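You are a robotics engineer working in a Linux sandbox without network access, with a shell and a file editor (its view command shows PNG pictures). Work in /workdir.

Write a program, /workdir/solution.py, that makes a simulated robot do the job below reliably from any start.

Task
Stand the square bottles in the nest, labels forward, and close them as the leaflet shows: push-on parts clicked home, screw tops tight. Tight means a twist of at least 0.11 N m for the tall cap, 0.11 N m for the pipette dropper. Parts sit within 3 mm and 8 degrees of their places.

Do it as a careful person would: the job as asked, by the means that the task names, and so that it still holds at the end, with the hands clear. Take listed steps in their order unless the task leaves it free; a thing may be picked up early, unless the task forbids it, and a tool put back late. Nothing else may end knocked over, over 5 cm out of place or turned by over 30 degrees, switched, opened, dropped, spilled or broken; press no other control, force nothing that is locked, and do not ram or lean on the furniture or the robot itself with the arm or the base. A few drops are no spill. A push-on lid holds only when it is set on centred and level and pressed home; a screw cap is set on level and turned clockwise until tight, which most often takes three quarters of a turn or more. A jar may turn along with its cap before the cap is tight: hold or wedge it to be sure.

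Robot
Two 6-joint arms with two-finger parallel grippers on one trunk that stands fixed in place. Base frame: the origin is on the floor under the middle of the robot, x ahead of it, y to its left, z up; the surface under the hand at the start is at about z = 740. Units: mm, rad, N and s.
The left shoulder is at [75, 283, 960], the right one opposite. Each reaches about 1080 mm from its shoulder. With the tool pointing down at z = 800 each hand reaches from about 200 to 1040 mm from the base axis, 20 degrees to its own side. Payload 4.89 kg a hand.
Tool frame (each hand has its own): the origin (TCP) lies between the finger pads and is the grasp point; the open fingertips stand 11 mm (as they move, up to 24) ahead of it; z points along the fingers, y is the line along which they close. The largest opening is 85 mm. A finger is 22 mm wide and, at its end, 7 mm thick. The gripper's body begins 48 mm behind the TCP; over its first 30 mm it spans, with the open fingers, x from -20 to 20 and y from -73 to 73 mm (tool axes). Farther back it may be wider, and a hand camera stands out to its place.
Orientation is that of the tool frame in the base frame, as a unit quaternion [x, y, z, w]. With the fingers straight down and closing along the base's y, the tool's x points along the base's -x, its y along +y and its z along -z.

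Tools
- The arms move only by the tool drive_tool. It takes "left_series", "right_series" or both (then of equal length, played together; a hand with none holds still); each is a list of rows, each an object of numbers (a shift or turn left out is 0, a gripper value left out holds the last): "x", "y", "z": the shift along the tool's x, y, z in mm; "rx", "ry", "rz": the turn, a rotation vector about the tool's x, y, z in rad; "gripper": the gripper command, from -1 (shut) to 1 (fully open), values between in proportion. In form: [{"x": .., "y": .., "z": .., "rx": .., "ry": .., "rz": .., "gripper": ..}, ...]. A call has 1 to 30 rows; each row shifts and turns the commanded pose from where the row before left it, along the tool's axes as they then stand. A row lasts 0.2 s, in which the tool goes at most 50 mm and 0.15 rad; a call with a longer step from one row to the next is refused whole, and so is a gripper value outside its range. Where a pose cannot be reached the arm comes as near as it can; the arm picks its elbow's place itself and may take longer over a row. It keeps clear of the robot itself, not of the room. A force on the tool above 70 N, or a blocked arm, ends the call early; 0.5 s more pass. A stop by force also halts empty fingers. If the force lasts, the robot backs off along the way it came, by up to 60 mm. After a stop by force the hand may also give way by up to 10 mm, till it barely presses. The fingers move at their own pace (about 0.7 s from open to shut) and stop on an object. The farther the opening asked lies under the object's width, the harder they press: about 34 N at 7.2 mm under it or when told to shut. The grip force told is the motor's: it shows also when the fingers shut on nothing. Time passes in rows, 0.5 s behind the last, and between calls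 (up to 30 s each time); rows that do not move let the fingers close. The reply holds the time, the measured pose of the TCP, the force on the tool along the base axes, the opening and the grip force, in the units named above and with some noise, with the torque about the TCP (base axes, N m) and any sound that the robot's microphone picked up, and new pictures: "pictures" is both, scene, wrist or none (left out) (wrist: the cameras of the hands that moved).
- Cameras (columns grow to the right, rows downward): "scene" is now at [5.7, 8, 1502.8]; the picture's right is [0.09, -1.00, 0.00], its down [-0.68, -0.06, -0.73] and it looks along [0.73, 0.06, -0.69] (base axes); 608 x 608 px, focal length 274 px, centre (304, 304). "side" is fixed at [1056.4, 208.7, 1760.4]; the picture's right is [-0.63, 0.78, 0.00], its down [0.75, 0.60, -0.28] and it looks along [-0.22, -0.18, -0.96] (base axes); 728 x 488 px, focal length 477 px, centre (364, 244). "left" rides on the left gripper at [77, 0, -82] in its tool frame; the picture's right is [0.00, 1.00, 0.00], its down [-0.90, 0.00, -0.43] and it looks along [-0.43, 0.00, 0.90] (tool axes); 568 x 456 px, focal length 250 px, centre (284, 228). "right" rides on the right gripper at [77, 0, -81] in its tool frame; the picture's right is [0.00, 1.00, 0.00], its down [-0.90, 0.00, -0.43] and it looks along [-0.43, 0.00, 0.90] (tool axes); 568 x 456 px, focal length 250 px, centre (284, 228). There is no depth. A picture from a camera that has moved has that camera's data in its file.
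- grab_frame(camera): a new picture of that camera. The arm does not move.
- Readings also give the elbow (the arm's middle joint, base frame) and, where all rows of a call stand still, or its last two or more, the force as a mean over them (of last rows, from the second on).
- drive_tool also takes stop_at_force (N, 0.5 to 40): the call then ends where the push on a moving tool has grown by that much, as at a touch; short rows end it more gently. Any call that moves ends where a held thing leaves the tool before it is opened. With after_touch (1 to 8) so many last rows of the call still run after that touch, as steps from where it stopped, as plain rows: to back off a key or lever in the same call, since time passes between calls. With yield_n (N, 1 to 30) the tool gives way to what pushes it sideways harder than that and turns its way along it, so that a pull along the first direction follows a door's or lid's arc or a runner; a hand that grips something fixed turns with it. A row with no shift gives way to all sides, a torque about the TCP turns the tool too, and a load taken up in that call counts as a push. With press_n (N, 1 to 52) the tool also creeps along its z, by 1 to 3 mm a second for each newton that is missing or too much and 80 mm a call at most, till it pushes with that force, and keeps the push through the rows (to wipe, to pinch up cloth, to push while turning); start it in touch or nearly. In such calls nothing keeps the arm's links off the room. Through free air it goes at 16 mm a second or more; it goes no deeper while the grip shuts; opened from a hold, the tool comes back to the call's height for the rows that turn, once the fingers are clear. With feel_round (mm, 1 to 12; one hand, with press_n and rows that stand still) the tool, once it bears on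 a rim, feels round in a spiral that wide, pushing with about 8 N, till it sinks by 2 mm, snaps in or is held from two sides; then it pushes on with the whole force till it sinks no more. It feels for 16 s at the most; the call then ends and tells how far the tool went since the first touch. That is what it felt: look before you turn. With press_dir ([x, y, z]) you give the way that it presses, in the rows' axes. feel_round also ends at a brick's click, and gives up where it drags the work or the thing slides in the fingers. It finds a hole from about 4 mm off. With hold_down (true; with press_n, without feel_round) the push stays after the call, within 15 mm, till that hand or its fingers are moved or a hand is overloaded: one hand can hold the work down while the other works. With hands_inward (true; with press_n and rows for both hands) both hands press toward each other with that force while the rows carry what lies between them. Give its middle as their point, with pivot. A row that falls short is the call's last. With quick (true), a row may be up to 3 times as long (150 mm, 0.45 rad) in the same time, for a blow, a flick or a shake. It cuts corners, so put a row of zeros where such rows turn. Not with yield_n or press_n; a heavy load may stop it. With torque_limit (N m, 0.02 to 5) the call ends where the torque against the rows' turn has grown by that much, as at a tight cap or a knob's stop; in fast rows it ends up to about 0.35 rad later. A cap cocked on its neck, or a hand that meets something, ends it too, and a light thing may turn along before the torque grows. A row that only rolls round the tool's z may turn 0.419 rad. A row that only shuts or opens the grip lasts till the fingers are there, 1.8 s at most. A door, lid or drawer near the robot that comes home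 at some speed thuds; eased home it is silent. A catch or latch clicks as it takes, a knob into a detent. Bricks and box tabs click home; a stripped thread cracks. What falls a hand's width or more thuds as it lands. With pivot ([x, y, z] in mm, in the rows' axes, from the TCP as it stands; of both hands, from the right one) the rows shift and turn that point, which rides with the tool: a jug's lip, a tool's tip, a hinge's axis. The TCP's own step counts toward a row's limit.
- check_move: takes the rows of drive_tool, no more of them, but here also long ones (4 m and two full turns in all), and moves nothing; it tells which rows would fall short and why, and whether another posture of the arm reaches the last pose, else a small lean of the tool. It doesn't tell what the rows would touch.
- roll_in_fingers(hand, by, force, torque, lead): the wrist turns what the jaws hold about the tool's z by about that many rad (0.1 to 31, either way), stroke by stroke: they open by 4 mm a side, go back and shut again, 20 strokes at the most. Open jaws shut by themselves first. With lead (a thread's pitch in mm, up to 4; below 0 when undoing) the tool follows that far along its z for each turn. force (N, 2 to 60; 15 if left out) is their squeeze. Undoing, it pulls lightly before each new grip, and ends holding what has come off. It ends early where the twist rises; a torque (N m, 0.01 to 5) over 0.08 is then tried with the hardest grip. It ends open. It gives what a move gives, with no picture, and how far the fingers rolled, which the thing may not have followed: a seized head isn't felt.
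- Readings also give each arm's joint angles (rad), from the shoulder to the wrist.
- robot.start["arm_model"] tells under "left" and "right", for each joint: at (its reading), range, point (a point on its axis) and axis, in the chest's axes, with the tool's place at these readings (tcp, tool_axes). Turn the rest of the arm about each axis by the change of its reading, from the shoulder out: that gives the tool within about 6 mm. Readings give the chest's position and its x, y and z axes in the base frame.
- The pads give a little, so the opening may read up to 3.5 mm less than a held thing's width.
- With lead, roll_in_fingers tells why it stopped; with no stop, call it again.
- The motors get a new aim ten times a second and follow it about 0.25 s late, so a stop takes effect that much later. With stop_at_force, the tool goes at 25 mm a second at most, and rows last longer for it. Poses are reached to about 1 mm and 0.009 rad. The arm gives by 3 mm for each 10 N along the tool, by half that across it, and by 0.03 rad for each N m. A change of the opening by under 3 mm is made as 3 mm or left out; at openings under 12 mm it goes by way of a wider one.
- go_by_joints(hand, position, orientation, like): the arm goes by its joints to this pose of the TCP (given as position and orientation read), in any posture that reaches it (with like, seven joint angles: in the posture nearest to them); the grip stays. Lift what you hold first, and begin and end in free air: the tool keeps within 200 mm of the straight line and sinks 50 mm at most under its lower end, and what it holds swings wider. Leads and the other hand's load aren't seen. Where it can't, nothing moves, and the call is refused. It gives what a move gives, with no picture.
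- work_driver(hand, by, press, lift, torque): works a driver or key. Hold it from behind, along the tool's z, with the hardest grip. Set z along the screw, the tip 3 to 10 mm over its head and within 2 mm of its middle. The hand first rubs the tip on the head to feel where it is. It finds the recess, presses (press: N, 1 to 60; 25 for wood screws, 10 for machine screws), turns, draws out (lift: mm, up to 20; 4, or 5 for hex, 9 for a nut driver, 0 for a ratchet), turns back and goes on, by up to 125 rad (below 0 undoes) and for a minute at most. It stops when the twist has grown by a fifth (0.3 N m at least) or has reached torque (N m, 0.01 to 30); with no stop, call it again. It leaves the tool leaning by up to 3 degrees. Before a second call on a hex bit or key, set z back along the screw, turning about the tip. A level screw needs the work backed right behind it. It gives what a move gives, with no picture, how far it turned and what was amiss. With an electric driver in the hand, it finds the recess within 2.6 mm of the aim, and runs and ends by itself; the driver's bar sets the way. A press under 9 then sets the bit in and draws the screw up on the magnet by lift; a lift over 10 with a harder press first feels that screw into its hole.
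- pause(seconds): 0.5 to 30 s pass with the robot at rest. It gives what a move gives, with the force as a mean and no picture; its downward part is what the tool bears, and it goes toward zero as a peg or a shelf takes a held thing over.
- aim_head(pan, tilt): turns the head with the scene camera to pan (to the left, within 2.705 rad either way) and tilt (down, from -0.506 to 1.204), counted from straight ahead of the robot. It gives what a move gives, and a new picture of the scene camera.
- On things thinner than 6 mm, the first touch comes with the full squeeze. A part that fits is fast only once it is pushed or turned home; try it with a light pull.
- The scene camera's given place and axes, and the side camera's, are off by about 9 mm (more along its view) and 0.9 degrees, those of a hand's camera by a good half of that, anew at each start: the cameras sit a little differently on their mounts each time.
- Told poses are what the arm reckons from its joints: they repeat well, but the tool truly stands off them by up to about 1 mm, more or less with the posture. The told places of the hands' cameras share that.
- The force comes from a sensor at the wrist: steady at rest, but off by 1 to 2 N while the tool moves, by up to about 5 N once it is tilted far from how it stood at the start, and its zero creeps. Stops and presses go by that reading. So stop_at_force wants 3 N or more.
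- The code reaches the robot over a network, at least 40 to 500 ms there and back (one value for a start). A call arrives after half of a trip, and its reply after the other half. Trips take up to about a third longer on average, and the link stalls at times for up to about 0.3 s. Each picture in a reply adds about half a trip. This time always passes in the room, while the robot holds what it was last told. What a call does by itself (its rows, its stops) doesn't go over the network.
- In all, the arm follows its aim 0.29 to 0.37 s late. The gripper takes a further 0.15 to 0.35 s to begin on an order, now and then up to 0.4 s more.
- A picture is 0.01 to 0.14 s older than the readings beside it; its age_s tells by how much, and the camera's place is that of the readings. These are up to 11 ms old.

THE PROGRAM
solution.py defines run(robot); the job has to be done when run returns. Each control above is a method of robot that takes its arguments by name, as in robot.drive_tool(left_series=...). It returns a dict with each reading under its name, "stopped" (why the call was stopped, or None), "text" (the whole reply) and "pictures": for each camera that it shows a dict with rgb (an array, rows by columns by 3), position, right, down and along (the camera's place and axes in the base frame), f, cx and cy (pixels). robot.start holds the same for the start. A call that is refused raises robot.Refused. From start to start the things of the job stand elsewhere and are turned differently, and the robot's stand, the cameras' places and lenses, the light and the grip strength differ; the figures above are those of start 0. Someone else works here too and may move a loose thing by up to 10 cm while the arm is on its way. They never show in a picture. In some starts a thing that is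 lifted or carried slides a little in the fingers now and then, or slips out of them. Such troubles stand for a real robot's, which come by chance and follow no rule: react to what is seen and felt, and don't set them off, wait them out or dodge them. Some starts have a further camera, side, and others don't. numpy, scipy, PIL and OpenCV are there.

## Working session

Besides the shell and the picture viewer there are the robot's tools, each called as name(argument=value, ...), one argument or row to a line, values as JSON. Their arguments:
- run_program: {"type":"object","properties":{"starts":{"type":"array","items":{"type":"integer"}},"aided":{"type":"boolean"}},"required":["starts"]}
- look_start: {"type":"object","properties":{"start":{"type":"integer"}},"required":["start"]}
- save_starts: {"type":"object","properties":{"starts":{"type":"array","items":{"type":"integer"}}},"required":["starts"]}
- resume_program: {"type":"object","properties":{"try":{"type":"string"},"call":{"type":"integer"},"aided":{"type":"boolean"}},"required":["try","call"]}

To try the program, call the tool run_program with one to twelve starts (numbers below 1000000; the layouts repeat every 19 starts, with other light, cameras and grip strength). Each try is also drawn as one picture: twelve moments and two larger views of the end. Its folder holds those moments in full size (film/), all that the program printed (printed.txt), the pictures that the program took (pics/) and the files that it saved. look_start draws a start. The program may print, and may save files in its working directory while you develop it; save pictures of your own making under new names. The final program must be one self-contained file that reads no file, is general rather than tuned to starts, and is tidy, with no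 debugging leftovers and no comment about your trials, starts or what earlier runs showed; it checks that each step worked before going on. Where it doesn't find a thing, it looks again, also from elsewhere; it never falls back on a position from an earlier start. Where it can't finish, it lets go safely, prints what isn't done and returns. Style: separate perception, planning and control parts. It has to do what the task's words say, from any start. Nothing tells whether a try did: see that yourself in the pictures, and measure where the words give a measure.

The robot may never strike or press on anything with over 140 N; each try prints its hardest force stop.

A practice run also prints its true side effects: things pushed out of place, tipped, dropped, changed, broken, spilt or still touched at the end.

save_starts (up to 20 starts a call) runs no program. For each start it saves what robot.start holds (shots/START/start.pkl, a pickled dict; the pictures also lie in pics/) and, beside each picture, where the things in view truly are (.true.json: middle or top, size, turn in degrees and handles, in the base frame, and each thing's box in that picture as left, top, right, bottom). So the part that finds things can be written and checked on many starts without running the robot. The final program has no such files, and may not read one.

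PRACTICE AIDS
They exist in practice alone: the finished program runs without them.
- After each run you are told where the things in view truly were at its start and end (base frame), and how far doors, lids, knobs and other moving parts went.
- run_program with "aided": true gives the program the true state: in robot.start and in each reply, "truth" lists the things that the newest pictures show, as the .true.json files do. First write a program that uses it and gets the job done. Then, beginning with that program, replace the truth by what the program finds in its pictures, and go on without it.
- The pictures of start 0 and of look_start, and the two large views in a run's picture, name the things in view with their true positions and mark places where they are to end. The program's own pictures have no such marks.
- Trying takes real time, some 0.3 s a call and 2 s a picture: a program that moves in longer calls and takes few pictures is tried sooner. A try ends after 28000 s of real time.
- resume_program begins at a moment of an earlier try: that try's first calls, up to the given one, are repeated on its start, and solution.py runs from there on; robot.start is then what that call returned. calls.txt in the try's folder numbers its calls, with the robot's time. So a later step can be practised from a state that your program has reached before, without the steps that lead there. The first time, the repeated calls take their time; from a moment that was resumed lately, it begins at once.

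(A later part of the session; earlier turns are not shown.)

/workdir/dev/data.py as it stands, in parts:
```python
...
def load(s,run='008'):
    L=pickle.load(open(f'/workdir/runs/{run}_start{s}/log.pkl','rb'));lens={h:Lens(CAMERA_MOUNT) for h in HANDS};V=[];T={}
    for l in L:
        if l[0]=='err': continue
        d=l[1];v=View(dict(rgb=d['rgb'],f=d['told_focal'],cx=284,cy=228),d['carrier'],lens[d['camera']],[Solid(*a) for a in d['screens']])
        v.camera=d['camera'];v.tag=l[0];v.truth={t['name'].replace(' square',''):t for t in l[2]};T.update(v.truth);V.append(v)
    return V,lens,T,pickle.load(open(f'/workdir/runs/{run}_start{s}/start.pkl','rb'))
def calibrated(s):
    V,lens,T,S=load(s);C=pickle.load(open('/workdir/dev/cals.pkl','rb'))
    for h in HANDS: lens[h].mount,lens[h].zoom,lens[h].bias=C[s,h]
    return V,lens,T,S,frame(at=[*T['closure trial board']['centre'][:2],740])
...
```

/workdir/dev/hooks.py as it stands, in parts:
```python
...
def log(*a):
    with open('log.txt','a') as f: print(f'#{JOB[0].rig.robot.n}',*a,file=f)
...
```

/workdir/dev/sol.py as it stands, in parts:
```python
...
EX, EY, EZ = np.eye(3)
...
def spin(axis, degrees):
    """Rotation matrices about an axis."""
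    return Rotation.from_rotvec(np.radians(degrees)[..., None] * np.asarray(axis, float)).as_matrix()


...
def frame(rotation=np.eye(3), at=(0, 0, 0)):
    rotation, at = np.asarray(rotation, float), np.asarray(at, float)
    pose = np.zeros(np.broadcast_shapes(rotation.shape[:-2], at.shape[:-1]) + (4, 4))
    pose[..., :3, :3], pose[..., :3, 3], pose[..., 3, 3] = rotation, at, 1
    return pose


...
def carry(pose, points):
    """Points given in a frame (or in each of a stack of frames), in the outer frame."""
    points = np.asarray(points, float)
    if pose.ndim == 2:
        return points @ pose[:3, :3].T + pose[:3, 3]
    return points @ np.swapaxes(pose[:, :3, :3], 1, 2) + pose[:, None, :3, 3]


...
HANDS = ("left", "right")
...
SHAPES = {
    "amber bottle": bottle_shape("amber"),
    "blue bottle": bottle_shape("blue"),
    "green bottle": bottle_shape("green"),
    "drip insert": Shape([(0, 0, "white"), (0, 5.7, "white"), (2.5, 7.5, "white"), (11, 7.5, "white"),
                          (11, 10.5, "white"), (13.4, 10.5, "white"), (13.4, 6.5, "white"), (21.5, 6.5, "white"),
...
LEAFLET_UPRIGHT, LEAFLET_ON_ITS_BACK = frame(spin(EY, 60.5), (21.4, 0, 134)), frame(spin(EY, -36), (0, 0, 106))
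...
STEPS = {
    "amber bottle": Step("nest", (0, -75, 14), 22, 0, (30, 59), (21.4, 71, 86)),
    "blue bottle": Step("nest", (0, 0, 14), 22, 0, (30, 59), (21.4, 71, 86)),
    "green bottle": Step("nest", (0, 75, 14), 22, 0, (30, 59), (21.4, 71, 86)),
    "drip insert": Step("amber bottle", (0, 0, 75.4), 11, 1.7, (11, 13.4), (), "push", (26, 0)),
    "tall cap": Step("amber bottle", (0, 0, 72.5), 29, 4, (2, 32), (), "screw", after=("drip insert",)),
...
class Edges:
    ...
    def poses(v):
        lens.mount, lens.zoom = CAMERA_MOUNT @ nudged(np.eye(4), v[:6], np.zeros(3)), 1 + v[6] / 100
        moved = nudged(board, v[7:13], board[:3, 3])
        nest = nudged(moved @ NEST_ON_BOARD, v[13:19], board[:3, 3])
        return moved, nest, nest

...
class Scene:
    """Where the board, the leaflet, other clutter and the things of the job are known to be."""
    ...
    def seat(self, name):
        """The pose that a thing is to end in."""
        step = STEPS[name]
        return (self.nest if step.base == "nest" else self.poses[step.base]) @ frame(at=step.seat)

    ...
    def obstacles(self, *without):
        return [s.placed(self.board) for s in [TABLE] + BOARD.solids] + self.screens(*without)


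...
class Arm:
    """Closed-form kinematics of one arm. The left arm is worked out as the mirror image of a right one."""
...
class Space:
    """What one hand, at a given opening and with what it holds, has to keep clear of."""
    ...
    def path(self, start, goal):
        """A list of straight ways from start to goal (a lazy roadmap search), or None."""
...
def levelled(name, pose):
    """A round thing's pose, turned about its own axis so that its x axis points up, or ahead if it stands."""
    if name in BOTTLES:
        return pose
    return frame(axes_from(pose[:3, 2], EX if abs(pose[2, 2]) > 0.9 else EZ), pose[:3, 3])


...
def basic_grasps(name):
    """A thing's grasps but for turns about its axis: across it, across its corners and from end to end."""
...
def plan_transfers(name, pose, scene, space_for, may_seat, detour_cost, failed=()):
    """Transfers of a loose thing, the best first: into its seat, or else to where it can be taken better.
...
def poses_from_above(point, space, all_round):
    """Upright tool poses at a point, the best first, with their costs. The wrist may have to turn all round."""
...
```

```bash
        return min(plans, key=lambda plan: plan.cost + 0.5 * distance_between(goal, plan.goal)).goal

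    def _let_go(self, pose):
        hold, self.hold = self.hold, None
        self.scene.poses[hold.name] = pose
        self.rig.grip(hold.hand, self.rig.opening(hold.hand) + 9)
        self.rig.line(hold.hand, backed(self.rig.aim(hold.hand), STAND_OFF))

    def set_down(self, goal):
        """Puts the held thing down on open ground."""
        rig, hold = self.rig, self.hold
        self._carry_to(shifted(goal, 24 * EZ))
        if goal[2, 2] > 0.9:
            if self._measure(later=[goal @ hold.grasp, backed(goal @ hold.grasp, STAND_OFF)]) > 5:
                goal = self._replan(ways_to_ground, goal, 0)
            self._carry_to(shifted(goal, 24 * EZ))
        rig.feel(hold.hand, -19 * EZ, 4) or rig.feel(hold.hand, -10 * EZ, 3, 0.8)
        trace("down", hold.hand, (rig.pose(hold.hand) @ inverse(hold.grasp) - goal)[:3, 3])
        self._let_go(goal)

    def set_in(self, goal):
        """Lowers the held thing into its seat and lets it go there."""
        rig, hold, step = self.rig, self.hold, STEPS[self.hold.name]
        base = (NEST, self.scene.nest) if step.base == "nest" else (SHAPES[step.base], self.scene.poses[step.base])
        place, misses = self.scene.seat(hold.name)[:3, 3], 0
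        for _ in range(7):
            seat = frame(goal[:3, :3], place)
            self._carry_to(shifted(seat, (step.entry + 16) * EZ))
            if self._measure(base, [goal @ hold.grasp, backed(goal @ hold.grasp, STAND_OFF)]) > 7:
                goal = self._replan(ways_into_seat, goal)
                continue
            aside = 1.2 * heading(120 * misses) * (misses > 1)
            above = shifted(seat, (step.entry + 6) * EZ + aside) @ hold.grasp
            rig.line(hold.hand, above)
            rig.settle(hold.hand, above)
            touched = rig.feel(hold.hand, -(step.entry + 10) * EZ, 4.5, 1.4)
            short = (rig.pose(hold.hand) @ inverse(hold.grasp) - seat)[2, 3]
            trace("in", hold.hand, (rig.pose(hold.hand) @ inverse(hold.grasp) - seat)[:3, 3])
            if touched and short < min(max(step.rest, (goal - seat)[2, 3]) + 3, step.entry - 3.5):
                return self._let_go(shifted(seat, step.rest * EZ))
            rig.line(hold.hand, shifted(above, 8 * EZ))
            misses += 1
        raise Trouble("it does not go in")

    def free_hand(self):
        """After trouble: puts down what is held, or notes where it may have fallen."""
        if self.hold is None:
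            return
        rig, hold = self.rig, self.hold
        pose = rig.pose(hold.hand) @ inverse(hold.grasp)
        try:
            if rig.opening(hold.hand) > 3:
                self.set_down(self._replan(ways_to_ground, pose, 0))
        except Trouble as trouble:
            trace("trouble", trouble)
            if self.hold and rig.opening(hold.hand) > 3:
                self.mover.reach(hold.hand, shifted(hold.origin, 60 * EZ), load_balls(hold.name, hold.grasp))
                rig.feel(hold.hand, -60 * EZ, 4)
                self._let_go(rig.pose(hold.hand) @ inverse(hold.grasp))
        if self.hold:
            spot = rig.pose(hold.hand)[:3, 3]
            spot[2] = self.scene.ground(spot) + SHAPES[hold.name].radius
            self.scene.poses[hold.name], self.hold = frame(axes_from(EX, EZ), spot), None

    def _come_from_above(self, name, height, opening, all_round=False):
        """Takes the better hand to a stand-off over a thing; gives it and the tool pose with the tips at a height."""
        point = carry(self.scene.poses[name], height * EZ)
        options = [((hand, tool), cost) for hand in HANDS
                   for tool, cost in poses_from_above(point, self.space_for(name)(hand, opening), all_round)]
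        if not options:
            raise Trouble("it is out of reach from above")
        hand, tool = min(options, key=SECOND)[0]
        self.mover.park(OTHER[hand])
        self.mover.reach(hand, backed(tool, STAND_OFF))
        self.rig.grip(hand, opening)
        self.rig.settle(hand, backed(tool, STAND_OFF), 0.7)
        return hand, tool

    def press_home(self, name, clicks_before):
        """Presses a push-on part down with the fingertips; tells whether it has clicked."""
        rig, (height, opening) = self.rig, STEPS[name].ledge
        hand, tool = self._come_from_above(name, height + fingertip(opening), opening)
        try:
            touched = rig.feel(hand, -(STAND_OFF + 5) * EZ, 4, 2.5)
            trace("touch", hand, (rig.pose(hand) - tool)[:3, 3])
            if not touched or (rig.pose(hand) - tool)[2, 3] > 5:
                raise Trouble("the fingertips did not meet it where they should")
            for force in (24, 38, 52):
                rig.press(hand, force)
                trace("press", hand, (rig.pose(hand) - tool)[:3, 3])
                if rig.clicks > clicks_before:
                    return True
            return False
        finally:
            rig.line(hand, backed(tool, STAND_OFF + 10))

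    def screw_tight(self, name):
        """Turns a screw top till it is tight; tells whether it took about as many turns as a thread has."""
        rig, width, total = self.rig, 2 * SHAPES[name].radius, 0.0
        hand, tool = self._come_from_above(name, STEPS[name].band[1] - 17 + fingertip(width), width + 12, True)
        try:
            if rig.feel(hand, -STAND_OFF * EZ, 5) and (rig.pose(hand) - tool)[2, 3] > 4:
                raise Trouble("the fingers met something on the way in")
            for _ in range(2):
                rolled, tight = rig.screw(hand, 11.0, 15, TIGHTENING_TORQUE)
                trace("screw", hand, (rig.pose(hand) - tool)[:3, 3])
                total += rolled
                if tight:
                    return total > 4
                rig.line(hand, frame(rig.aim(hand)[:3, :3], tool[:3, 3]))
            raise Trouble("it does not get tight")
        finally:
            rig.grip(hand, max(rig.opening(hand), width + 8))
            rig.line(hand, shifted(rig.aim(hand), (STAND_OFF + 10) * EZ))

    def unscrew(self, name):
        """Takes a screw top off its thread and leaves it resting on the neck."""
        rig, width = self.rig, 2 * SHAPES[name].radius
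        hand, tool = self._come_from_above(name, STEPS[name].band[1] - 17 + fingertip(width), width + 12, True)
        try:
            rig.feel(hand, -STAND_OFF * EZ, 5)
            rig.screw(hand, -11.0, 40, 1.0)
            rig.feel(hand, -8 * EZ, 3, 1)
        finally:
            rig.grip(hand, width + 12)
            rig.line(hand, shifted(rig.aim(hand), (STAND_OFF + 10) * EZ))
E
cat > src/g_job.py <<'E'
# ======================================================================================================
# The job
# ======================================================================================================

class Job:
    """Takes the steps in their order, checks each and tries it again if need be."""

    ATTEMPTS = 9

    def __init__(self, robot):
        self.rig, self.scene = Rig(robot), Scene()
        self.mover = Mover(self.rig, self.scene)
        self.observer = Observer(self.mover)
        self.handler = Handler(self.observer)
        self.open_steps = dict.fromkeys(STEPS, "it was not begun")

    def work(self):
        try:
            self.observer.survey()
            for name, step in STEPS.items():
                if not any(earlier in self.open_steps for earlier in (step.base, *step.after)):
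                    self.take_step(name)
        except Trouble as trouble:
            print(f"Gave up: {trouble}.")
        finally:
            self.clear_hands()
        for name, reason in self.open_steps.items():
            print(f"Not done: the {name}; {reason}.")
        if not self.open_steps:
            print("All three bottles stand in the nest and are closed.")

    def take_step(self, name):
        failed_grasps, detours, sighting = [], 0, None
        for _ in range(self.ATTEMPTS):
            trace("begin", name)
            try:
                sighting = sighting or self.observer.locate(name, self.open_steps)
                if sighting is None:
                    self.open_steps[name] = "it was not found"
                    return
                plans = plan_transfers(name, sighting.pose, self.scene, self.handler.space_for(name), sighting.oriented,
                                       35 * 3 ** detours, failed_grasps)
                if not plans:
                    raise Trouble("it is out of the fingers' reach")
                trace("plan", name, plans[0])
                failed_grasps.append(sighting.pose @ plans[0].grasp)
                self.handler.pick(name, plans[0], sighting)
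                if plans[0].final:
                    sighting = self.fit(name, plans[0].goal)
                    if sighting is None:
                        del self.open_steps[name]
                        return
                else:
                    self.handler.set_down(plans[0].goal)
                    detours, sighting = detours + 1, None
            except Trouble as trouble:
                trace("trouble", trouble)
                self.open_steps[name], sighting = str(trouble), None
                self.handler.free_hand()

    def fit(self, name, goal):
        """Sets the held thing in and fastens it. Gives None if all is well, else how it is seen to sit."""
        step, helper, clicks = STEPS[name], OTHER[self.handler.hold.hand], self.rig.clicks
        self.open_steps[name] = "it does not sit right"
        self.handler.set_in(goal)
        amiss = self.check_seat(name, helper, step.rest + 4)
        if amiss or not step.fastening:
            return amiss
        fast = self.handler.press_home(name, clicks) if step.fastening == "push" else self.handler.screw_tight(name)
        if not fast:
            amiss = self.check_seat(name, helper, 2.5)
            if amiss and step.fastening == "screw":
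                self.handler.unscrew(name)
        if not amiss:
            self.scene.poses[name][2, 3] = self.scene.seat(name)[2, 3]
        return amiss

    def check_seat(self, name, hand, height):
        """Looks at a thing in its seat. Gives None if it sits right and no higher than given, else how it sits."""
        sighting, seat, top = self.observer.measure_seated(name, hand), self.scene.seat(name), SHAPES[name].height * EZ
        if sighting is None:
            raise Trouble("it did not stay in its seat")
        off = carry(sighting.pose, top) - carry(seat, top)
        turn = np.degrees(length(turn_between(seat, aligned(name, sighting.pose, seat))))
        if length(off[:2]) > 4 or off[2] > height or turn > 8:
            self.scene.poses[name] = sighting.pose
            return sighting
        self.scene.poses[name] = shifted(seat, off * [1, 1, 0] + STEPS[name].rest * EZ)
        return None

    def clear_hands(self):
        """Lets go of anything that is held and takes both hands away from the work."""
        if self.scene.board is None:
            return
        for action in (self.handler.free_hand, *(partial(self.mover.park, hand) for hand in HANDS)):
            try:
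                action()
            except Trouble as trouble:
                print(f"The hands are not clear: {trouble}.")


def run(robot):
    Job(robot).work()
E
python3 - <<'E'
p='/workdir/src/c1_camera.py';s=open(p).read()
s=s.replace('''    def __init__(self, picture, camera, carrier, lens, screens=()):
        self.rgb, self.camera, self.carrier, self.lens, self.screens = picture["rgb"], camera, carrier, lens, screens
''','''    def __init__(self, picture, carrier, lens, screens=()):
        self.rgb, self.carrier, self.lens, self.screens = picture["rgb"], carrier, lens, screens
''')
open(p,'w').write(s)
E
sed -i "s/,d\['camera'\],d\['carrier'\]/,d['carrier']/; s/        v.tag=l\[0\]/        v.camera=d['camera'];v.tag=l[0]/" dev/data.py
cat > dev/build.py <<'E'
import sys,glob,re
files=sorted(glob.glob('/workdir/src/*.py'))
body='\n\n'.join(open(f).read().rstrip('\n')+'\n' for f in files)
clean=''.join(l for l in body.splitlines(True) if not l.lstrip().startswith('trace('))
open('/workdir/dev/sol.py','w').write(body+'\n\ndef trace(*a): pass\n')
if sys.argv[1:]==['final']: open('/workdir/solution.py','w').write(clean)
elif sys.argv[1:]!=['-']:
    open('/workdir/solution.py','w').write(body+''.join('\n\n'+open(f).read() for f in sys.argv[1:]))
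E
cat > dev/hooks.py <<'E'
import pickle,time,traceback,os
np.set_printoptions(suppress=True,precision=1,linewidth=200)
def log(*a):
    with open('log.txt','a') as f: print(f'#{JOB[0].rig.robot.n}',*a,file=f)
def extras(r):
    known=('time','left_','right_','chest','head','"','left joints','right joints','hardest','picture','the picture')
    return ' '.join(l for l in r['text'].split('\n') if l.strip() and not l.startswith(known)).replace("the force on the tool changed by as much as was asked; the commanded pose now lies on the row's line, as far along as the tool got",'touch')[:300]
class Spy:
    def __init__(s,r): s.r=r;s.start=r.start;s.Refused=r.Refused;s.n=0;s.T={};s.take(r.start)
    def take(s,rep):
        for t in rep.get('truth') or []: s.T[t['name'].replace(' square','')]=t
    def __getattr__(s,k):
        f=getattr(s.r,k)
        def g(**a):
            rep=f(**a);s.n+=1;s.take(rep);x=extras(rep)
            if x and k=='drive_tool' and not(x.endswith('touch') and x.startswith('stopped')) and x!='heard: snap': log('!!',x)
            return rep
        return g
def say(rig,h,tag): log(f'{tag}: F',np.array(rig.reply[h+'_ft_force']),'w',rig.opening(h),'|',extras(rig.reply))
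def state(job):
    sc=job.scene
    return dict(board=sc.board,leaflet=sc.leaflet,clutter=[(c.pose,c.half,c.corner) for c in sc.clutter],poses=dict(sc.poses),leads=job.observer.leads,aims=dict(job.rig._aims),lens={h:(l.mount,l.zoom,l.bias) for h,l in job.rig.lenses.items()},open=dict(job.open_steps),more={k:getattr(job,k) for k in ('leaflet_home',) if hasattr(job,k)})
def save(job): pickle.dump(state(job),open(f'state_{job.rig.robot.n}.pkl','wb'))
def restore(job,path):
    st=pickle.load(open(path,'rb'));sc=job.scene;sc.board=st['board'];sc.leaflet=st['leaflet'];sc.clutter=[Solid(*c) for c in st['clutter']];sc.poses=st['poses'];job.observer.leads=st['leads'];job.rig._aims=st['aims'];job.open_steps=st['open'];job.__dict__.update(st['more'])
    for h,l in st['lens'].items(): job.rig.lenses[h]=Lens(*l)
_view=Rig.view
def view_(rig,h):
    v=_view(rig,h)
    with open('views.pkl','ab') as f: pickle.dump(dict(n=rig.robot.n,hand=h,carrier=v.carrier,f=v.told_focal,screens=[(c.pose,c.half,c.corner) for c in v.screens],T=dict(rig.robot.T),state=state(JOB[0]),tools={k:rig.pose(k) for k in HANDS},openings={k:rig.opening(k) for k in HANDS}),f)
    return v
Rig.view=view_
def overlay(v,items,size=150,pad=1.7):
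    sh,P=items[0];px=v.project(carry(P,sh.skin(200)[0]));c=(px.max(0)+px.min(0))/2;k=size/(pad*(px.max(0)-px.min(0)).max()+6)
    M=np.array([[k,0,size/2-k*c[0]],[0,k,size/2-k*c[1]]]);im=cv2.warpAffine(v.rgb,M,(size,size),flags=cv2.INTER_CUBIC)
    for (sh,P),col in zip(items,[(255,0,255),(0,255,255),(0,255,0)]*3):
        for p in v.project(carry(P,outline(v,sh,P,spacing=max(1,3/k))[0]))@M[:,:2].T+M[:,2]:
            x,y=np.round(p).astype(int)
            if 0<=x<size and 0<=y<size: im[y,x]=col
    return im
def show(views,items,tag):
    os.makedirs('tiles',exist_ok=True)
    for i,v in enumerate(views):
        im=overlay(v,items);cv2.putText(im,f'{JOB[0].rig.robot.n} {tag}',(2,11),0,.38,(255,255,0));cv2.imwrite(f'tiles/{JOB[0].rig.robot.n:04d}_{i}.png',im[...,::-1])
JOB=[];T0=time.time()
def trace(tag,*a):
    job=JOB[0];rig=job.rig
    if tag=='go': return a[1] or log('NO PATH',a[0])
    if tag=='begin': save(job);return log('BEGIN',a[0],'real %.0f cpu %.0f sim %.0f'%(time.time()-T0,time.process_time(),rig.reply['time']))
    if tag=='trouble': return log('TROUBLE',str(a[0])[:200],'@',[f.name for f in traceback.extract_tb(a[0].__traceback__)][1:])
    if tag=='leads':
        t=rig.robot.T.get(a[0]);return log('leads',a[0],*[f'{SHAPES[a[0]].middle(p).round()} {s:.2f}' for p,s in a[1][:3]],t and t['centre'] or '')
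    if a and isinstance(a[0],str) and a[0] in HANDS: return say(rig,a[0],tag+' '+' '.join(map(str,a[1:])))
    if tag=='plan':
        p=a[1];return log('plan',p.hand,'final' if p.final else 'stage','lean %.0f'%angle_between(p.grasp[:3,2],-EZ),'waist',carry(inverse(p.grasp),SHAPES[a[0]].waist*EZ),'w %.0f/%.0f c%.0f'%(p.width,p.opening,p.cost),'goal',p.goal[:3,3].round(),'z',(p.goal@p.grasp)[:3,2])
    if len(a)==5 and isinstance(a[1],list):
        name,views,P,sup,Q=a;sh=SHAPES.get(name,LEAFLET);t=rig.robot.T.get(name);show(views[-2:],[(sh,P)],f'{tag} {sup:.2f}')
        with open('fits.pkl','ab') as f: pickle.dump((rig.robot.n,tag,name,len(views),P,sup,Q),f)
        return log(f'{tag} {name[:5]} n{len(views)} s{sup:.2f} at',sh.middle(P),'tilt %.0f'%angle_between(P[:3,2],EZ),'d',sh.middle(P)-sh.middle(Q),'%.0f°'%angle_between(P[:3,2],Q[:3,2]),*(['err',sh.middle(P)-t['centre'],t['tilt']] if t else []))
    log(tag,*a)
def run(robot):
    job=Job(Spy(robot));JOB.append(job)
    if robot.start['time']>5:
        path,n=open('/workdir/dev/resume.txt').read().split();restore(job,f'/workdir/runs/{path}/state_{n}.pkl');job.rig.robot.n=int(n)
        job.observer.survey=lambda:None;step=job.take_step;job.take_step=lambda name:name in job.open_steps and step(name)
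    job.work();log('END real %.0f cpu %.0f'%(time.time()-T0,time.process_time()),job.open_steps)
E
python3 dev/build.py dev/hooks.py && python3 -c "import runpy;runpy.run_path('solution.py')" && python3 -m pyflakes dev/sol.py 2>&1 | head; cat dev/t8.py; df -h /workdir | tail -1; du -sh runs
```

```text
python3.13: No module named pyflakes
from data import *
import sys
G=pickle.load(open('dev/gt.pkl','rb'))
for s in map(int,sys.argv[1:]):
    V,lens,T,S,B=calibrated(s);sc=Scene(B);sc.poses={n:levelled(n,G[s,n][0]) for n in SHAPES if (s,n) in G};lf=T['closure trial leaflet']
    sc.leaflet=frame(spin(EZ,lf['yaw']-90),[*lf['centre'][:2],740])@LEAFLET_UPRIGHT
    arms={h:Arm(h,S) for h in HANDS}
    for name in STEPS:
        P=sc.poses[name]
        if P[2,2]<.9:
            P=max(P@lookalikes(name),key=lambda p:p[2,0]) if name in BOTTLES else P
            g=basic_grasps(name);g=g[g['width']==2*SHAPES[name].radius]['pose'];lean=angle_between(g[:,:3,2],-EZ).round();out=''
            gap=np.max([Space(arms[h],sc.obstacles(name),2*SHAPES[name].radius+5).clearance(P@g) for h in HANDS],0)
            for l in np.unique(lean)[2:]: out+=' %d:%s'%(l,'-' if np.isinf(gap[lean==l].max()) else '%.1f'%gap[lean==l].max())
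            print(s,name[:4],SHAPES[name].middle(P).round(),'top->%.0f'%np.degrees(np.arctan2(P[1,2],P[0,2])),out)
        sc.poses[name]=sc.seat(name)
/dev/vda        252G  2.2G   79G   3% /
730M	runs
```

```bash
cd /workdir && cat > dev/t7.py <<'E'
from data import *
import sys
G=pickle.load(open('dev/gt.pkl','rb'))
for s in map(int,sys.argv[1:]):
    V,lens,T,S,B=calibrated(s);sc=Scene();sc.board=B;sc.poses={n:levelled(n,G[s,n][0]) for n in SHAPES if (s,n) in G};lf=T['closure trial leaflet']
    sc.leaflet=frame(spin(EZ,lf['yaw']-90),[*lf['centre'][:2],740])@LEAFLET_UPRIGHT
    arms={h:Arm(h,S) for h in HANDS};out=[]
    for name in STEPS:
        P=sc.poses[name];sf=lambda h,o:Space(arms[h],sc.obstacles(name),o);t=time.time();o=name[:4]
        for k in range(3):
            pl=plan_transfers(name,P,sc,sf,True,35*3**k)
            if not pl: o+=' NONE';break
            p=pl[0];o+=' %s%s%.0f/w%.0f'%(p.hand[0],'F' if p.final else 's',p.cost,p.width);P=levelled(name,p.goal)
            if p.final: break
        sc.poses[name]=sc.seat(name);st=STEPS[name]
        if st.fastening:
            z,op=(st.ledge[0]+24,st.ledge[1]) if st.ledge else (st.band[1]+6.5,41)
            o+=' top'+'/'.join('%.0f'%(poses_from_above(carry(sc.poses[name],z*EZ),sf(h,op),not st.ledge)+[(0,999)])[0][1] for h in HANDS)
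        out.append(o+' %.0fs'%(time.time()-t))
    print(s,' | '.join(out),flush=True)
E
export OMP_NUM_THREADS=1; (python3 dev/t7.py 0 1 3 5 6 & python3 dev/t7.py 9 10 13 14; wait) 2>&1 | tail -20; python3 -c "
import sys;sys.path.insert(0,'dev')
from sol import *
for n in SHAPES: print(n,Counter(basic_grasps(n)['width'].round().tolist()))"
```

```text
9 ambe rF-4/w37 0s | blue rs47/w37 rF-5/w37 1s | gree rF-3/w37 0s | drip rs57/w21 rF2/w21 top-1/-4 3s | tall lF2/w29 top1/-2 1s | pour rs110/w60 rF5/w25 top-0/-1 2s | dust rs64/w19 rF46/w15 top5/4 2s | pipe lF18/w29 top-1/-0 1s
0 ambe rF-3/w37 0s | blue rF-2/w37 0s | gree lF-0/w37 0s | drip rs108/w21 rF5/w21 top2/-3 2s | tall ls58/w29 rF2/w29 top3/-1 2s | pour ls93/w60 rF9/w25 top-0/-0 3s | dust ls84/w15 rF55/w15 top5/5 2s | pipe lF37/w29 top-0/1 3s
10 ambe rF-6/w37 0s | blue rF2/w37 0s | gree lF0/w37 0s | drip lF36/w21 top-3/-4 2s | tall lF-5/w29 top-1/-2 1s | pour rF18/w25 top-2/-1 2s | dust lF40/w15 top4/4 2s | pipe ls58/w29 rF11/w29 top-1/-0 3s
1 ambe rs111/w37 rF12/w37 1s | blue rs48/w37 rF-2/w37 1s | gree rF2/w37 0s | drip rF20/w21 top-3/-4 1s | tall lF9/w29 top-1/-2 1s | pour lF18/w25 top-1/-2 1s | dust ls58/w15 rF49/w15 top4/4 2s | pipe ls65/w29 rF9/w29 top-1/-1 3s
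13 ambe rF-6/w37 0s | blue rs118/w37 rs114/w37 rF-3/w37 1s | gree rF4/w37 0s | drip ls52/w21 rF8/w21 top-2/-3 3s | tall lF-3/w29 top0/-1 1s | pour ls70/w60 rF19/w25 top-1/0 3s | dust lF51/w15 top5/6 2s | pipe lF52/w29 top-0/999 2s
3 ambe rF-3/w37 0s | blue rF1/w37 0s | gree lF-1/w37 0s | drip rs74/w21 rF13/w21 top-2/-3 2s | tall lF-4/w29 top0/-1 1s | pour ls75/w25 rF17/w25 top-1/0 2s | dust rs70/w19 rF55/w15 top5/6 3s | pipe lF58/w29 top-0/999 2s
14 ambe rs52/w37 rF-5/w37 1s | blue rF-0/w37 0s | gree rF-1/w37 0s | drip rs74/w26 rF10/w21 top999/-2 1s | tall lF5/w29 top999/-0 1s | pour NONE top999/-0 0s | dust ls80/w15 rF49/w15 top999/6 2s | pipe lF93/w29 top1/5 1s
5 ambe rF9/w37 0s | blue rF10/w37 0s | gree lF-1/w37 0s | drip rF21/w21 top-3/-4 1s | tall lF-4/w29 top-1/-2 1s | pour lF16/w25 top-2/-1 1s | dust rs76/w19 rF45/w15 top4/4 3s | pipe lF20/w29 top-1/-0 1s
6 ambe rF-6/w37 0s | blue rF-5/w37 0s | gree rF-0/w37 0s | drip rF18/w21 top-1/-4 1s | tall lF-1/w29 top1/-2 1s | pour rs39/w25 rF15/w25 top-0/-1 4s | dust ls80/w15 rF47/w15 top5/4 2s | pipe rs67/w29 rF20/w29 top-1/-0 4s
amber bottle Counter({37.0: 1328, 48.0: 908, 21.0: 264})
blue bottle Counter({37.0: 1328, 48.0: 908, 21.0: 264})
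green bottle Counter({37.0: 1328, 48.0: 908, 21.0: 264})
drip insert Counter({21.0: 1470, 26.0: 98})
tall cap Counter({29.0: 1384, 33.0: 98})
pour spout Counter({25.0: 1440, 8.0: 294, 60.0: 98})
dust cap Counter({15.0: 1386, 19.0: 98})
pipette dropper Counter({29.0: 1374, 14.0: 184})
```

run_program(
  starts=[0,1,5,6],
  aided=true,
)

```text
start 0: the program ran to its end; ended at 2141 s after 831 calls; force stops 0; side effects: none; picture: runs/016_start0/film.png
truly, at the start (base frame, mm): amber square bottle middle [811.0, -212.0, 791.0], turned 176.0 degrees; blue square bottle middle [895.0, -218.0, 791.0], turned -27.0 degrees; green square bottle middle [713.0, -23.0, 791.0], turned 64.0 degrees; drip insert middle [922.0, -74.0, 749.0], turned -24.0 degrees; tall cap middle [935.0, 196.0, 754.0], turned 90.0 degrees; pour spout middle [925.0, 31.0, 752.0], turned -76.0 degrees; dust cap middle [682.0, 297.0, 755.0], turned 11.0 degrees; pipette dropper middle [685.0, 173.0, 762.0], turned 56.0 degrees; marker pen middle [550.0, 560.0, 909.0], turned -170.0 degrees; closure trial leaflet middle [496.0, -95.0, 873.0], turned 94.0 degrees; stapler arm middle [790.0, 558.0, 941.0], turned to -0.0 degrees (shut 0.0, open 9.0); stapler middle [790.0, 560.0, 916.0], turned -100.0 degrees; cheesecloth middle [720.0, -509.0, 768.0], its own corners [[736.0, -491.0, 749.0], [777.0, -401.0, 744.0], [744.0, -574.0, 770.0], [680.0, -658.0, 741.0]], 21% lying open; bottle nest middle [790.0, -10.0, 766.0], turned 90.0 degrees; closure trial board middle [770.0, -10.0, 770.0], turned 90.0 degrees; ink pad middle [510.0, 750.0, 907.0], turned -90.0 degrees
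truly, at the end (base frame, mm): amber square bottle middle [790.0, -86.0, 805.0], turned 90.0 degrees; blue square bottle middle [790.0, -10.0, 805.0], turned 89.0 degrees; green square bottle middle [790.0, 65.0, 805.0], turned 90.0 degrees; drip insert middle [681.0, -11.0, 759.0], turned -152.0 degrees; tall cap middle [935.0, 196.0, 754.0], turned 90.0 degrees; pour spout middle [790.0, -10.0, 862.0], turned -134.0 degrees; dust cap middle [790.0, -10.0, 887.0], turned -61.0 degrees; pipette dropper middle [790.0, 65.0, 832.0], turned 45.0 degrees; marker pen middle [550.0, 560.0, 909.0], turned -170.0 degrees; stapler arm middle [790.0, 558.0, 941.0], turned to -0.0 degrees (shut 0.0, open 9.0); stapler middle [790.0, 560.0, 916.0], turned -100.0 degrees; ink pad middle [510.0, 750.0, 907.0], turned -90.0 degrees; PACKED stamp middle [630.0, 780.0, 935.0], turned -90.0 degrees; cheesecloth middle [720.0, -509.0, 768.0], its own corners [[736.0, -491.0, 749.0], [777.0, -401.0, 744.0], [744.0, -574.0, 770.0], [680.0, -658.0, 741.0]], 21% lying open
truly, parts that move: stapler arm turns from 0 (shut) to 9 (open) degrees: -0 at the start, -0 to -0 on the way, -0 at the end
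Not done: the drip insert; it sits askew in the fingers.
Not done: the tall cap; it was not begun.

start 1: the program ran to its end; ended at 915 s after 329 calls; force stops 0; side effects: none; picture: runs/016_start1/film.png
truly, at the start (base frame, mm): amber square bottle middle [877.0, -239.0, 764.0], turned 90.0 degrees; blue square bottle middle [833.0, -367.0, 758.0], turned 34.0 degrees; green square bottle middle [571.0, -99.0, 791.0], turned -7.0 degrees; drip insert middle [790.0, -14.0, 758.0], turned -71.0 degrees; tall cap middle [579.0, 336.0, 754.0], turned -178.0 degrees; pour spout middle [766.0, 95.0, 760.0], turned 2.0 degrees; dust cap middle [842.0, 252.0, 747.0], turned 49.0 degrees; pipette dropper middle [734.0, 318.0, 754.0], turned 154.0 degrees; closure trial leaflet middle [397.0, -13.0, 873.0], turned 93.0 degrees; stapler middle [690.0, 560.0, 916.0], turned -100.0 degrees; stapler arm middle [690.0, 558.0, 941.0], turned to -0.0 degrees (shut 0.0, open 9.0); marker pen middle [450.0, 560.0, 909.0], turned -170.0 degrees; bottle nest middle [690.0, -10.0, 766.0], turned 90.0 degrees; cheesecloth middle [620.0, -509.0, 768.0], its own corners [[636.0, -491.0, 749.0], [677.0, -401.0, 744.0], [644.0, -574.0, 770.0], [580.0, -658.0, 741.0]], 21% lying open; closure trial board middle [670.0, -10.0, 770.0], turned 90.0 degrees
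truly, at the end (base frame, mm): amber square bottle middle [877.0, -239.0, 764.0], turned 90.0 degrees; blue square bottle middle [691.0, -10.0, 805.0], turned 90.0 degrees; green square bottle middle [690.0, 65.0, 805.0], turned 91.0 degrees; drip insert middle [792.0, -13.0, 759.0], turned 13.0 degrees; tall cap middle [579.0, 336.0, 754.0], turned -178.0 degrees; pour spout middle [691.0, -10.0, 862.0], turned 70.0 degrees; dust cap middle [691.0, -10.0, 887.0], turned 44.0 degrees; pipette dropper middle [690.0, 65.0, 832.0], turned 62.0 degrees; stapler arm middle [690.0, 558.0, 941.0], turned to -0.0 degrees (shut 0.0, open 9.0); marker pen middle [450.0, 560.0, 909.0], turned -170.0 degrees; stapler middle [690.0, 560.0, 916.0], turned -100.0 degrees; PACKED stamp middle [530.0, 780.0, 935.0], turned -90.0 degrees; ink pad middle [410.0, 750.0, 907.0], turned -90.0 degrees; cheesecloth middle [620.0, -509.0, 768.0], its own corners [[636.0, -491.0, 749.0], [677.0, -401.0, 744.0], [644.0, -574.0, 770.0], [580.0, -658.0, 741.0]], 21% lying open; tape dispenser middle [900.0, 550.0, 936.0], turned -90.0 degrees
truly, parts that move: stapler arm turns from 0 (shut) to 9 (open) degrees: -0 at the start, -0 to -0 on the way, -0 at the end
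Not done: the amber bottle; it is out of the fingers' reach.
Not done: the drip insert; it was not begun.
Not done: the tall cap; it was not begun.

start 5: the program ran to its end; ended at 2437 s after 780 calls; force stops 0; side effects: none; picture: runs/016_start5/film.png
truly, at the start (base frame, mm): amber square bottle middle [803.0, -333.0, 758.0], turned -75.0 degrees; blue square bottle middle [660.0, -349.0, 760.0], turned 111.0 degrees; green square bottle middle [556.0, 91.0, 791.0], turned -34.0 degrees; drip insert middle [833.0, 46.0, 750.0], turned -9.0 degrees; tall cap middle [713.0, 359.0, 764.0], turned 44.0 degrees; pour spout middle [800.0, 144.0, 760.0], turned 154.0 degrees; dust cap middle [510.0, 208.0, 747.0], turned -180.0 degrees; pipette dropper middle [584.0, 330.0, 763.0], turned 33.0 degrees; cheesecloth middle [620.0, -459.0, 767.0], its own corners [[636.0, -440.0, 750.0], [681.0, -355.0, 741.0], [644.0, -524.0, 770.0], [580.0, -607.0, 741.0]], 21% lying open; stapler arm middle [690.0, 609.0, 941.0], turned to -0.0 degrees (shut 0.0, open 9.0); stapler middle [690.0, 610.0, 916.0], turned -100.0 degrees; marker pen middle [450.0, 610.0, 909.0], turned -170.0 degrees; bottle nest middle [690.0, 40.0, 766.0], turned 90.0 degrees; closure trial board middle [670.0, 40.0, 770.0], turned 90.0 degrees; closure trial leaflet middle [402.0, 100.0, 873.0], turned 89.0 degrees; tape dispenser middle [900.0, 600.0, 936.0], turned -90.0 degrees
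truly, at the end (base frame, mm): amber square bottle middle [691.0, -36.0, 805.0], turned 90.0 degrees; blue square bottle middle [691.0, 39.0, 805.0], turned 90.0 degrees; green square bottle middle [690.0, 115.0, 805.0], turned 90.0 degrees; drip insert middle [691.0, -36.0, 851.0], turned 87.0 degrees; tall cap middle [713.0, 359.0, 764.0], turned 44.0 degrees; pour spout middle [691.0, 39.0, 862.0], turned 48.0 degrees; dust cap middle [691.0, 39.0, 887.0], turned 47.0 degrees; pipette dropper middle [690.0, 115.0, 832.0], turned 45.0 degrees; stapler arm middle [690.0, 609.0, 941.0], turned to -0.0 degrees (shut 0.0, open 9.0); marker pen middle [450.0, 610.0, 909.0], turned -170.0 degrees; stapler middle [690.0, 610.0, 916.0], turned -100.0 degrees; cheesecloth middle [620.0, -459.0, 767.0], its own corners [[636.0, -440.0, 749.0], [683.0, -355.0, 741.0], [643.0, -524.0, 770.0], [580.0, -607.0, 741.0]], 21% lying open; PACKED stamp middle [530.0, 830.0, 935.0], turned -90.0 degrees; ink pad middle [410.0, 800.0, 907.0], turned -90.0 degrees; tape dispenser middle [900.0, 600.0, 936.0], turned -90.0 degrees
truly, parts that move: stapler arm turns from 0 (shut) to 9 (open) degrees: -0 at the start, -0 to -0 on the way, -0 at the end
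Not done: the tall cap; it was not found.

start 6: the program ran to its end; ended at 2122 s after 894 calls; force stops 0; side effects: none; picture: runs/016_start6/film.png
truly, at the start (base frame, mm): amber square bottle middle [844.0, -358.0, 791.0], turned -61.0 degrees; blue square bottle middle [838.0, -271.0, 791.0], turned 28.0 degrees; green square bottle middle [618.0, -117.0, 791.0], turned 26.0 degrees; drip insert middle [889.0, -102.0, 750.0], turned 43.0 degrees; tall cap middle [833.0, 203.0, 764.0], turned 46.0 degrees; pour spout middle [823.0, -110.0, 760.0], turned 120.0 degrees; dust cap middle [846.0, 247.0, 755.0], turned 79.0 degrees; pipette dropper middle [658.0, 246.0, 763.0], turned -109.0 degrees; closure trial leaflet middle [446.0, -25.0, 873.0], turned 91.0 degrees; bottle nest middle [740.0, -60.0, 766.0], turned 90.0 degrees; closure trial board middle [720.0, -60.0, 770.0], turned 90.0 degrees; marker pen middle [500.0, 510.0, 909.0], turned -170.0 degrees; stapler middle [740.0, 510.0, 916.0], turned -100.0 degrees; stapler arm middle [740.0, 508.0, 941.0], turned to -0.0 degrees (shut 0.0, open 9.0)
truly, at the end (base frame, mm): amber square bottle middle [740.0, -135.0, 805.0], turned 90.0 degrees; blue square bottle middle [741.0, -60.0, 805.0], turned 90.0 degrees; green square bottle middle [740.0, 15.0, 805.0], turned 90.0 degrees; drip insert middle [740.0, -135.0, 851.0], turned -46.0 degrees; tall cap middle [740.0, -135.0, 851.0], turned -74.0 degrees; pour spout middle [741.0, -60.0, 862.0], turned -101.0 degrees; dust cap middle [741.0, -60.0, 887.0], turned 68.0 degrees; pipette dropper middle [740.0, 15.0, 832.0], turned -45.0 degrees; marker pen middle [500.0, 510.0, 909.0], turned -170.0 degrees;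 stapler arm middle [740.0, 508.0, 941.0], turned to -0.0 degrees (shut 0.0, open 9.0); stapler middle [740.0, 510.0, 916.0], turned -100.0 degrees; PACKED stamp middle [580.0, 730.0, 935.0], turned -90.0 degrees; ink pad middle [460.0, 700.0, 907.0], turned -90.0 degrees; cheesecloth middle [670.0, -559.0, 768.0], its own corners [[686.0, -541.0, 749.0], [727.0, -451.0, 744.0], [694.0, -624.0, 770.0], [630.0, -708.0, 741.0]], 21% lying open; tape dispenser middle [950.0, 500.0, 936.0], turned -90.0 degrees
truly, parts that move: stapler arm turns from 0 (shut) to 9 (open) degrees: -0 at the start, -0 to -0 on the way, -0 at the end
All three bottles stand in the nest and are closed.
```

```bash
cd /workdir; for d in runs/016_*; do echo $d; grep -E "TROUBLE|NO PATH|!!|END" $d/log.txt | cut -c1-260; done
```

```text
runs/016_start0
#225 TROUBLE it does not go in @ ['fit', 'set_in']
#225 TROUBLE it sits askew in the fingers @ ['_replan']
#244 !! stopped in row 12 (right hand): the held thing left the tool; the commanded pose is now the measured one
#244 TROUBLE stopped in row 12 (right hand): the held thing left the tool; the commanded pose is now the measured one @ ['fit', 'set_in', '_carry_to', 'reach', 'go', 'follow']
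#319 TROUBLE it does not go in @ ['fit', 'set_in']
#392 TROUBLE it does not go in @ ['fit', 'set_in']
#472 TROUBLE it does not go in @ ['fit', 'set_in']
#553 TROUBLE it does not go in @ ['fit', 'set_in']
#592 TROUBLE it sits askew in the fingers @ ['fit', 'set_in', '_replan']
#592 TROUBLE it sits askew in the fingers @ ['_replan']
#616 TROUBLE it sits askew in the fingers @ ['fit', 'set_in', '_replan']
#616 TROUBLE it sits askew in the fingers @ ['_replan']
#795 TROUBLE it does not go in @ ['fit', 'set_in']
#795 TROUBLE it sits askew in the fingers @ ['_replan']
#831 END real 2162 cpu 132 {'drip insert': 'it sits askew in the fingers', 'tall cap': 'it was not begun'}
runs/016_start1
#46 TROUBLE it is out of the fingers' reach @ []
#49 TROUBLE it is out of the fingers' reach @ []
#53 TROUBLE it is out of the fingers' reach @ []
#56 TROUBLE it is out of the fingers' reach @ []
#60 TROUBLE it is out of the fingers' reach @ []
#63 TROUBLE it is out of the fingers' reach @ []
#66 TROUBLE it is out of the fingers' reach @ []
#69 TROUBLE it is out of the fingers' reach @ []
#73 TROUBLE it is out of the fingers' reach @ []
#329 END real 883 cpu 70 {'amber bottle': "it is out of the fingers' reach", 'drip insert': 'it was not begun', 'tall cap': 'it was not begun'}
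runs/016_start5
#225 TROUBLE it sits askew in the fingers @ ['fit', 'set_in', '_replan']
#249 TROUBLE it sits askew in the fingers @ ['fit', 'set_in', '_replan']
#313 NO PATH left
#313 NO PATH left
#313 NO PATH left
#313 NO PATH left
#313 NO PATH left
#313 NO PATH left
#382 TROUBLE the fingers met something on the way in @ ['pick', '_close_in']
#482 TROUBLE it is no longer where it was @ ['pick']
#740 TROUBLE it does not go in @ ['fit', 'set_in']
#780 END real 2248 cpu 176 {'tall cap': 'it was not found'}
runs/016_start6
#185 TROUBLE it does not go in @ ['fit', 'set_in']
#203 !! the right forearm leant on something, up to 16 N
#204 !! the right forearm leant on something, up to 17 N
#263 TROUBLE it does not go in @ ['fit', 'set_in']
#337 TROUBLE it does not go in @ ['fit', 'set_in']
#416 TROUBLE it does not go in @ ['fit', 'set_in']
#494 TROUBLE it does not go in @ ['fit', 'set_in']
#522 TROUBLE it sits askew in the fingers @ ['fit', 'set_in', '_replan']
#522 TROUBLE it sits askew in the fingers @ ['_replan']
#600 TROUBLE it does not go in @ ['fit', 'set_in']
#681 TROUBLE it does not go in @ ['fit', 'set_in']
#894 END real 2254 cpu 134 {}
```

```bash
cd /workdir && cat > dev/lg.sh <<'E'
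#!/bin/bash
# lg.sh run from to
awk -v a=$2 -v b=$3 '{n=substr($1,2)+0; if(n>=a&&n<=b) print}' /workdir/runs/$1/log.txt | sed 's/  */ /g; s/\[ /[/g; s/ \]/]/g; s/stopped in row [0-9]* ([a-z]* hand): //' | cut -c1-${4:-170}
E
chmod +x dev/lg.sh; cat > dev/tiles.py <<'E'
import sys,glob,cv2,numpy as np,os
# tiles.py run from to [run from to ...]
T=[];a=sys.argv[1:]
for r,lo,hi in zip(a[::3],a[1::3],a[2::3]):
    T+=[cv2.imread(f) for f in sorted(glob.glob(f'/workdir/runs/{r}/tiles/*.png')) if int(lo)<=int(os.path.basename(f)[:4])<=int(hi)]
n=min(9,len(T));cv2.imwrite('/workdir/pics/m1.png',np.vstack([np.hstack((T[i:i+n]+n*[0*T[0]])[:n]) for i in range(0,len(T),n)]))
E
dev/lg.sh 016_start6 115 170; echo; dev/lg.sh 016_start0 150 200; python3 dev/tiles.py 016_start6 120 185 016_start0 160 225
```

```text
#118 seated green n2 s0.73 at [740.6 15.2 804.8] tilt 0 d [0.5 0.8 0.3] 0° err [0.6 0.2 -0.2] 0
#118 BEGIN drip insert real 310 cpu 35 sim 331
#122 seen drip n1 s0.56 at [889.7 -102. 750.] tilt 89 d [0.8 -0.1 -1.] 1° err [0.7 -0. -0.] 90
#124 seen drip n1 s0.58 at [889. -101.8 750.8] tilt 90 d [-0.7 0.2 0.8] 1° err [-0. 0.2 0.8] 90
#124 plan right final lean 55 waist [2.7 0. 18.] w 21/36 c18 goal [739. -136. 840.] z [-0.2 0.8 -0.6]
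#127 pre drip n1 s0.80 at [889. -101.8 750.9] tilt 89 d [0. -0. 0.1] 1° err [0. 0.2 0.9] 90
#129 shut [0. -0.1 -0.3]: F [0.1 -1.2 1.] w 20.9 | 
#135 held drip n2 s0.50 at [739.6 -135.8 876.4] tilt 3 d [-0.3 0.9 0.2] 3° err [0.6 0.2 -0.6] 1
#139 in [0.2 -0.1 12.4]: F [0.4 -1.9 -0.8] w 20.9 | touch
#144 held drip n2 s0.59 at [739.2 -136.8 876.9] tilt 1 d [-0.4 -0.6 -0.2] 1° err [0.2 -0.8 -0.1] 2
#148 in [0.9 -0.5 13.2]: F [0.5 -2.4 -0.2] w 20.9 | touch
#152 held drip n2 s0.61 at [739.2 -135.6 876.7] tilt 1 d [-0.1 -0.2 -0.2] 0° err [-0.8 -0.6 -0.3] 2
#156 in [-0.2 -1.5 10.]: F [0.6 -1.4 -0.4] w 20.9 | touch
#160 held drip n2 s0.61 at [739.9 -136. 877.] tilt 1 d [0.3 -0.1 0.6] 1° err [-0.1 -1. -0.] 2
#162 in [1.4 0. 13.9]: F [0. -2. 0.2] w 20.9 | touch
#166 held drip n2 s0.61 at [739.7 -136.1 876.5] tilt 0 d [0.3 -0.2 0.2] 0° err [-0.3 -1.1 -0.5] 2
#168 in [-0.9 0.8 13.8]: F [0.6 -1.8 -0.4] w 20.9 | touch

#153 down [-0.1 0. 0.7]: F [-0.5 1.6 -0.3] w 20.4 | touch
#155 BEGIN drip insert real 391 cpu 38 sim 434
#157 seen drip n1 s0.47 at [761.6 -227.6 758.7] tilt 77 d [1.3 3.4 0.2] 13° err [0.6 -0.6 -0.3] 70
#159 seen drip n1 s0.53 at [761.4 -226.9 759.1] tilt 69 d [-0.3 0.8 0.4] 8° err [0.4 0.1 0.1] 70
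#159 plan right final lean 10 waist [-5.3 -0. 16.] w 21/36 c3 goal [790. -85. 837.] z [0.2 -0.1 -1.]
#162 pre drip n1 s0.69 at [761.4 -226.7 759.1] tilt 69 d [0. 0.1 0.] 0° err [0.4 0.3 0.1] 70
#165 shut [-0.3 0.4 -0.2]: F [0.8 -0.3 -0.4] w 20.8 | 
#172 held drip n2 s0.68 at [790. -85.3 876.7] tilt 2 d [-0.2 -0.1 -0.7] 2° err [-0. -0.3 -0.3] 1
#174 in [0. -0.3 6.7]: F [-0.4 0.3 0.6] w 20.8 | touch
#179 held drip n2 s0.59 at [789.4 -85.2 877.4] tilt 1 d [-0.5 -0.2 0.5] 1° err [0.4 -0.2 0.4] 1
#183 in [0.9 -0.1 7.1]: F [-0.3 0.5 0.] w 20.8 | touch
#188 held drip n2 s0.54 at [788.5 -85.6 877.5] tilt 1 d [-0.6 -0.3 -0.2] 0° err [-0.5 -0.6 0.5] 0
#192 in [-0.6 -0.9 7.]: F [0. 1.5 0.3] w 20.8 | touch
#196 held drip n2 s0.56 at [790.1 -85. 877.] tilt 1 d [0.5 0.3 -0.] 1° err [-0.9 0. 0.] 1
#200 in [1.9 -0.2 7.2]: F [-0.4 0.8 0.] w 20.8 | touch
```

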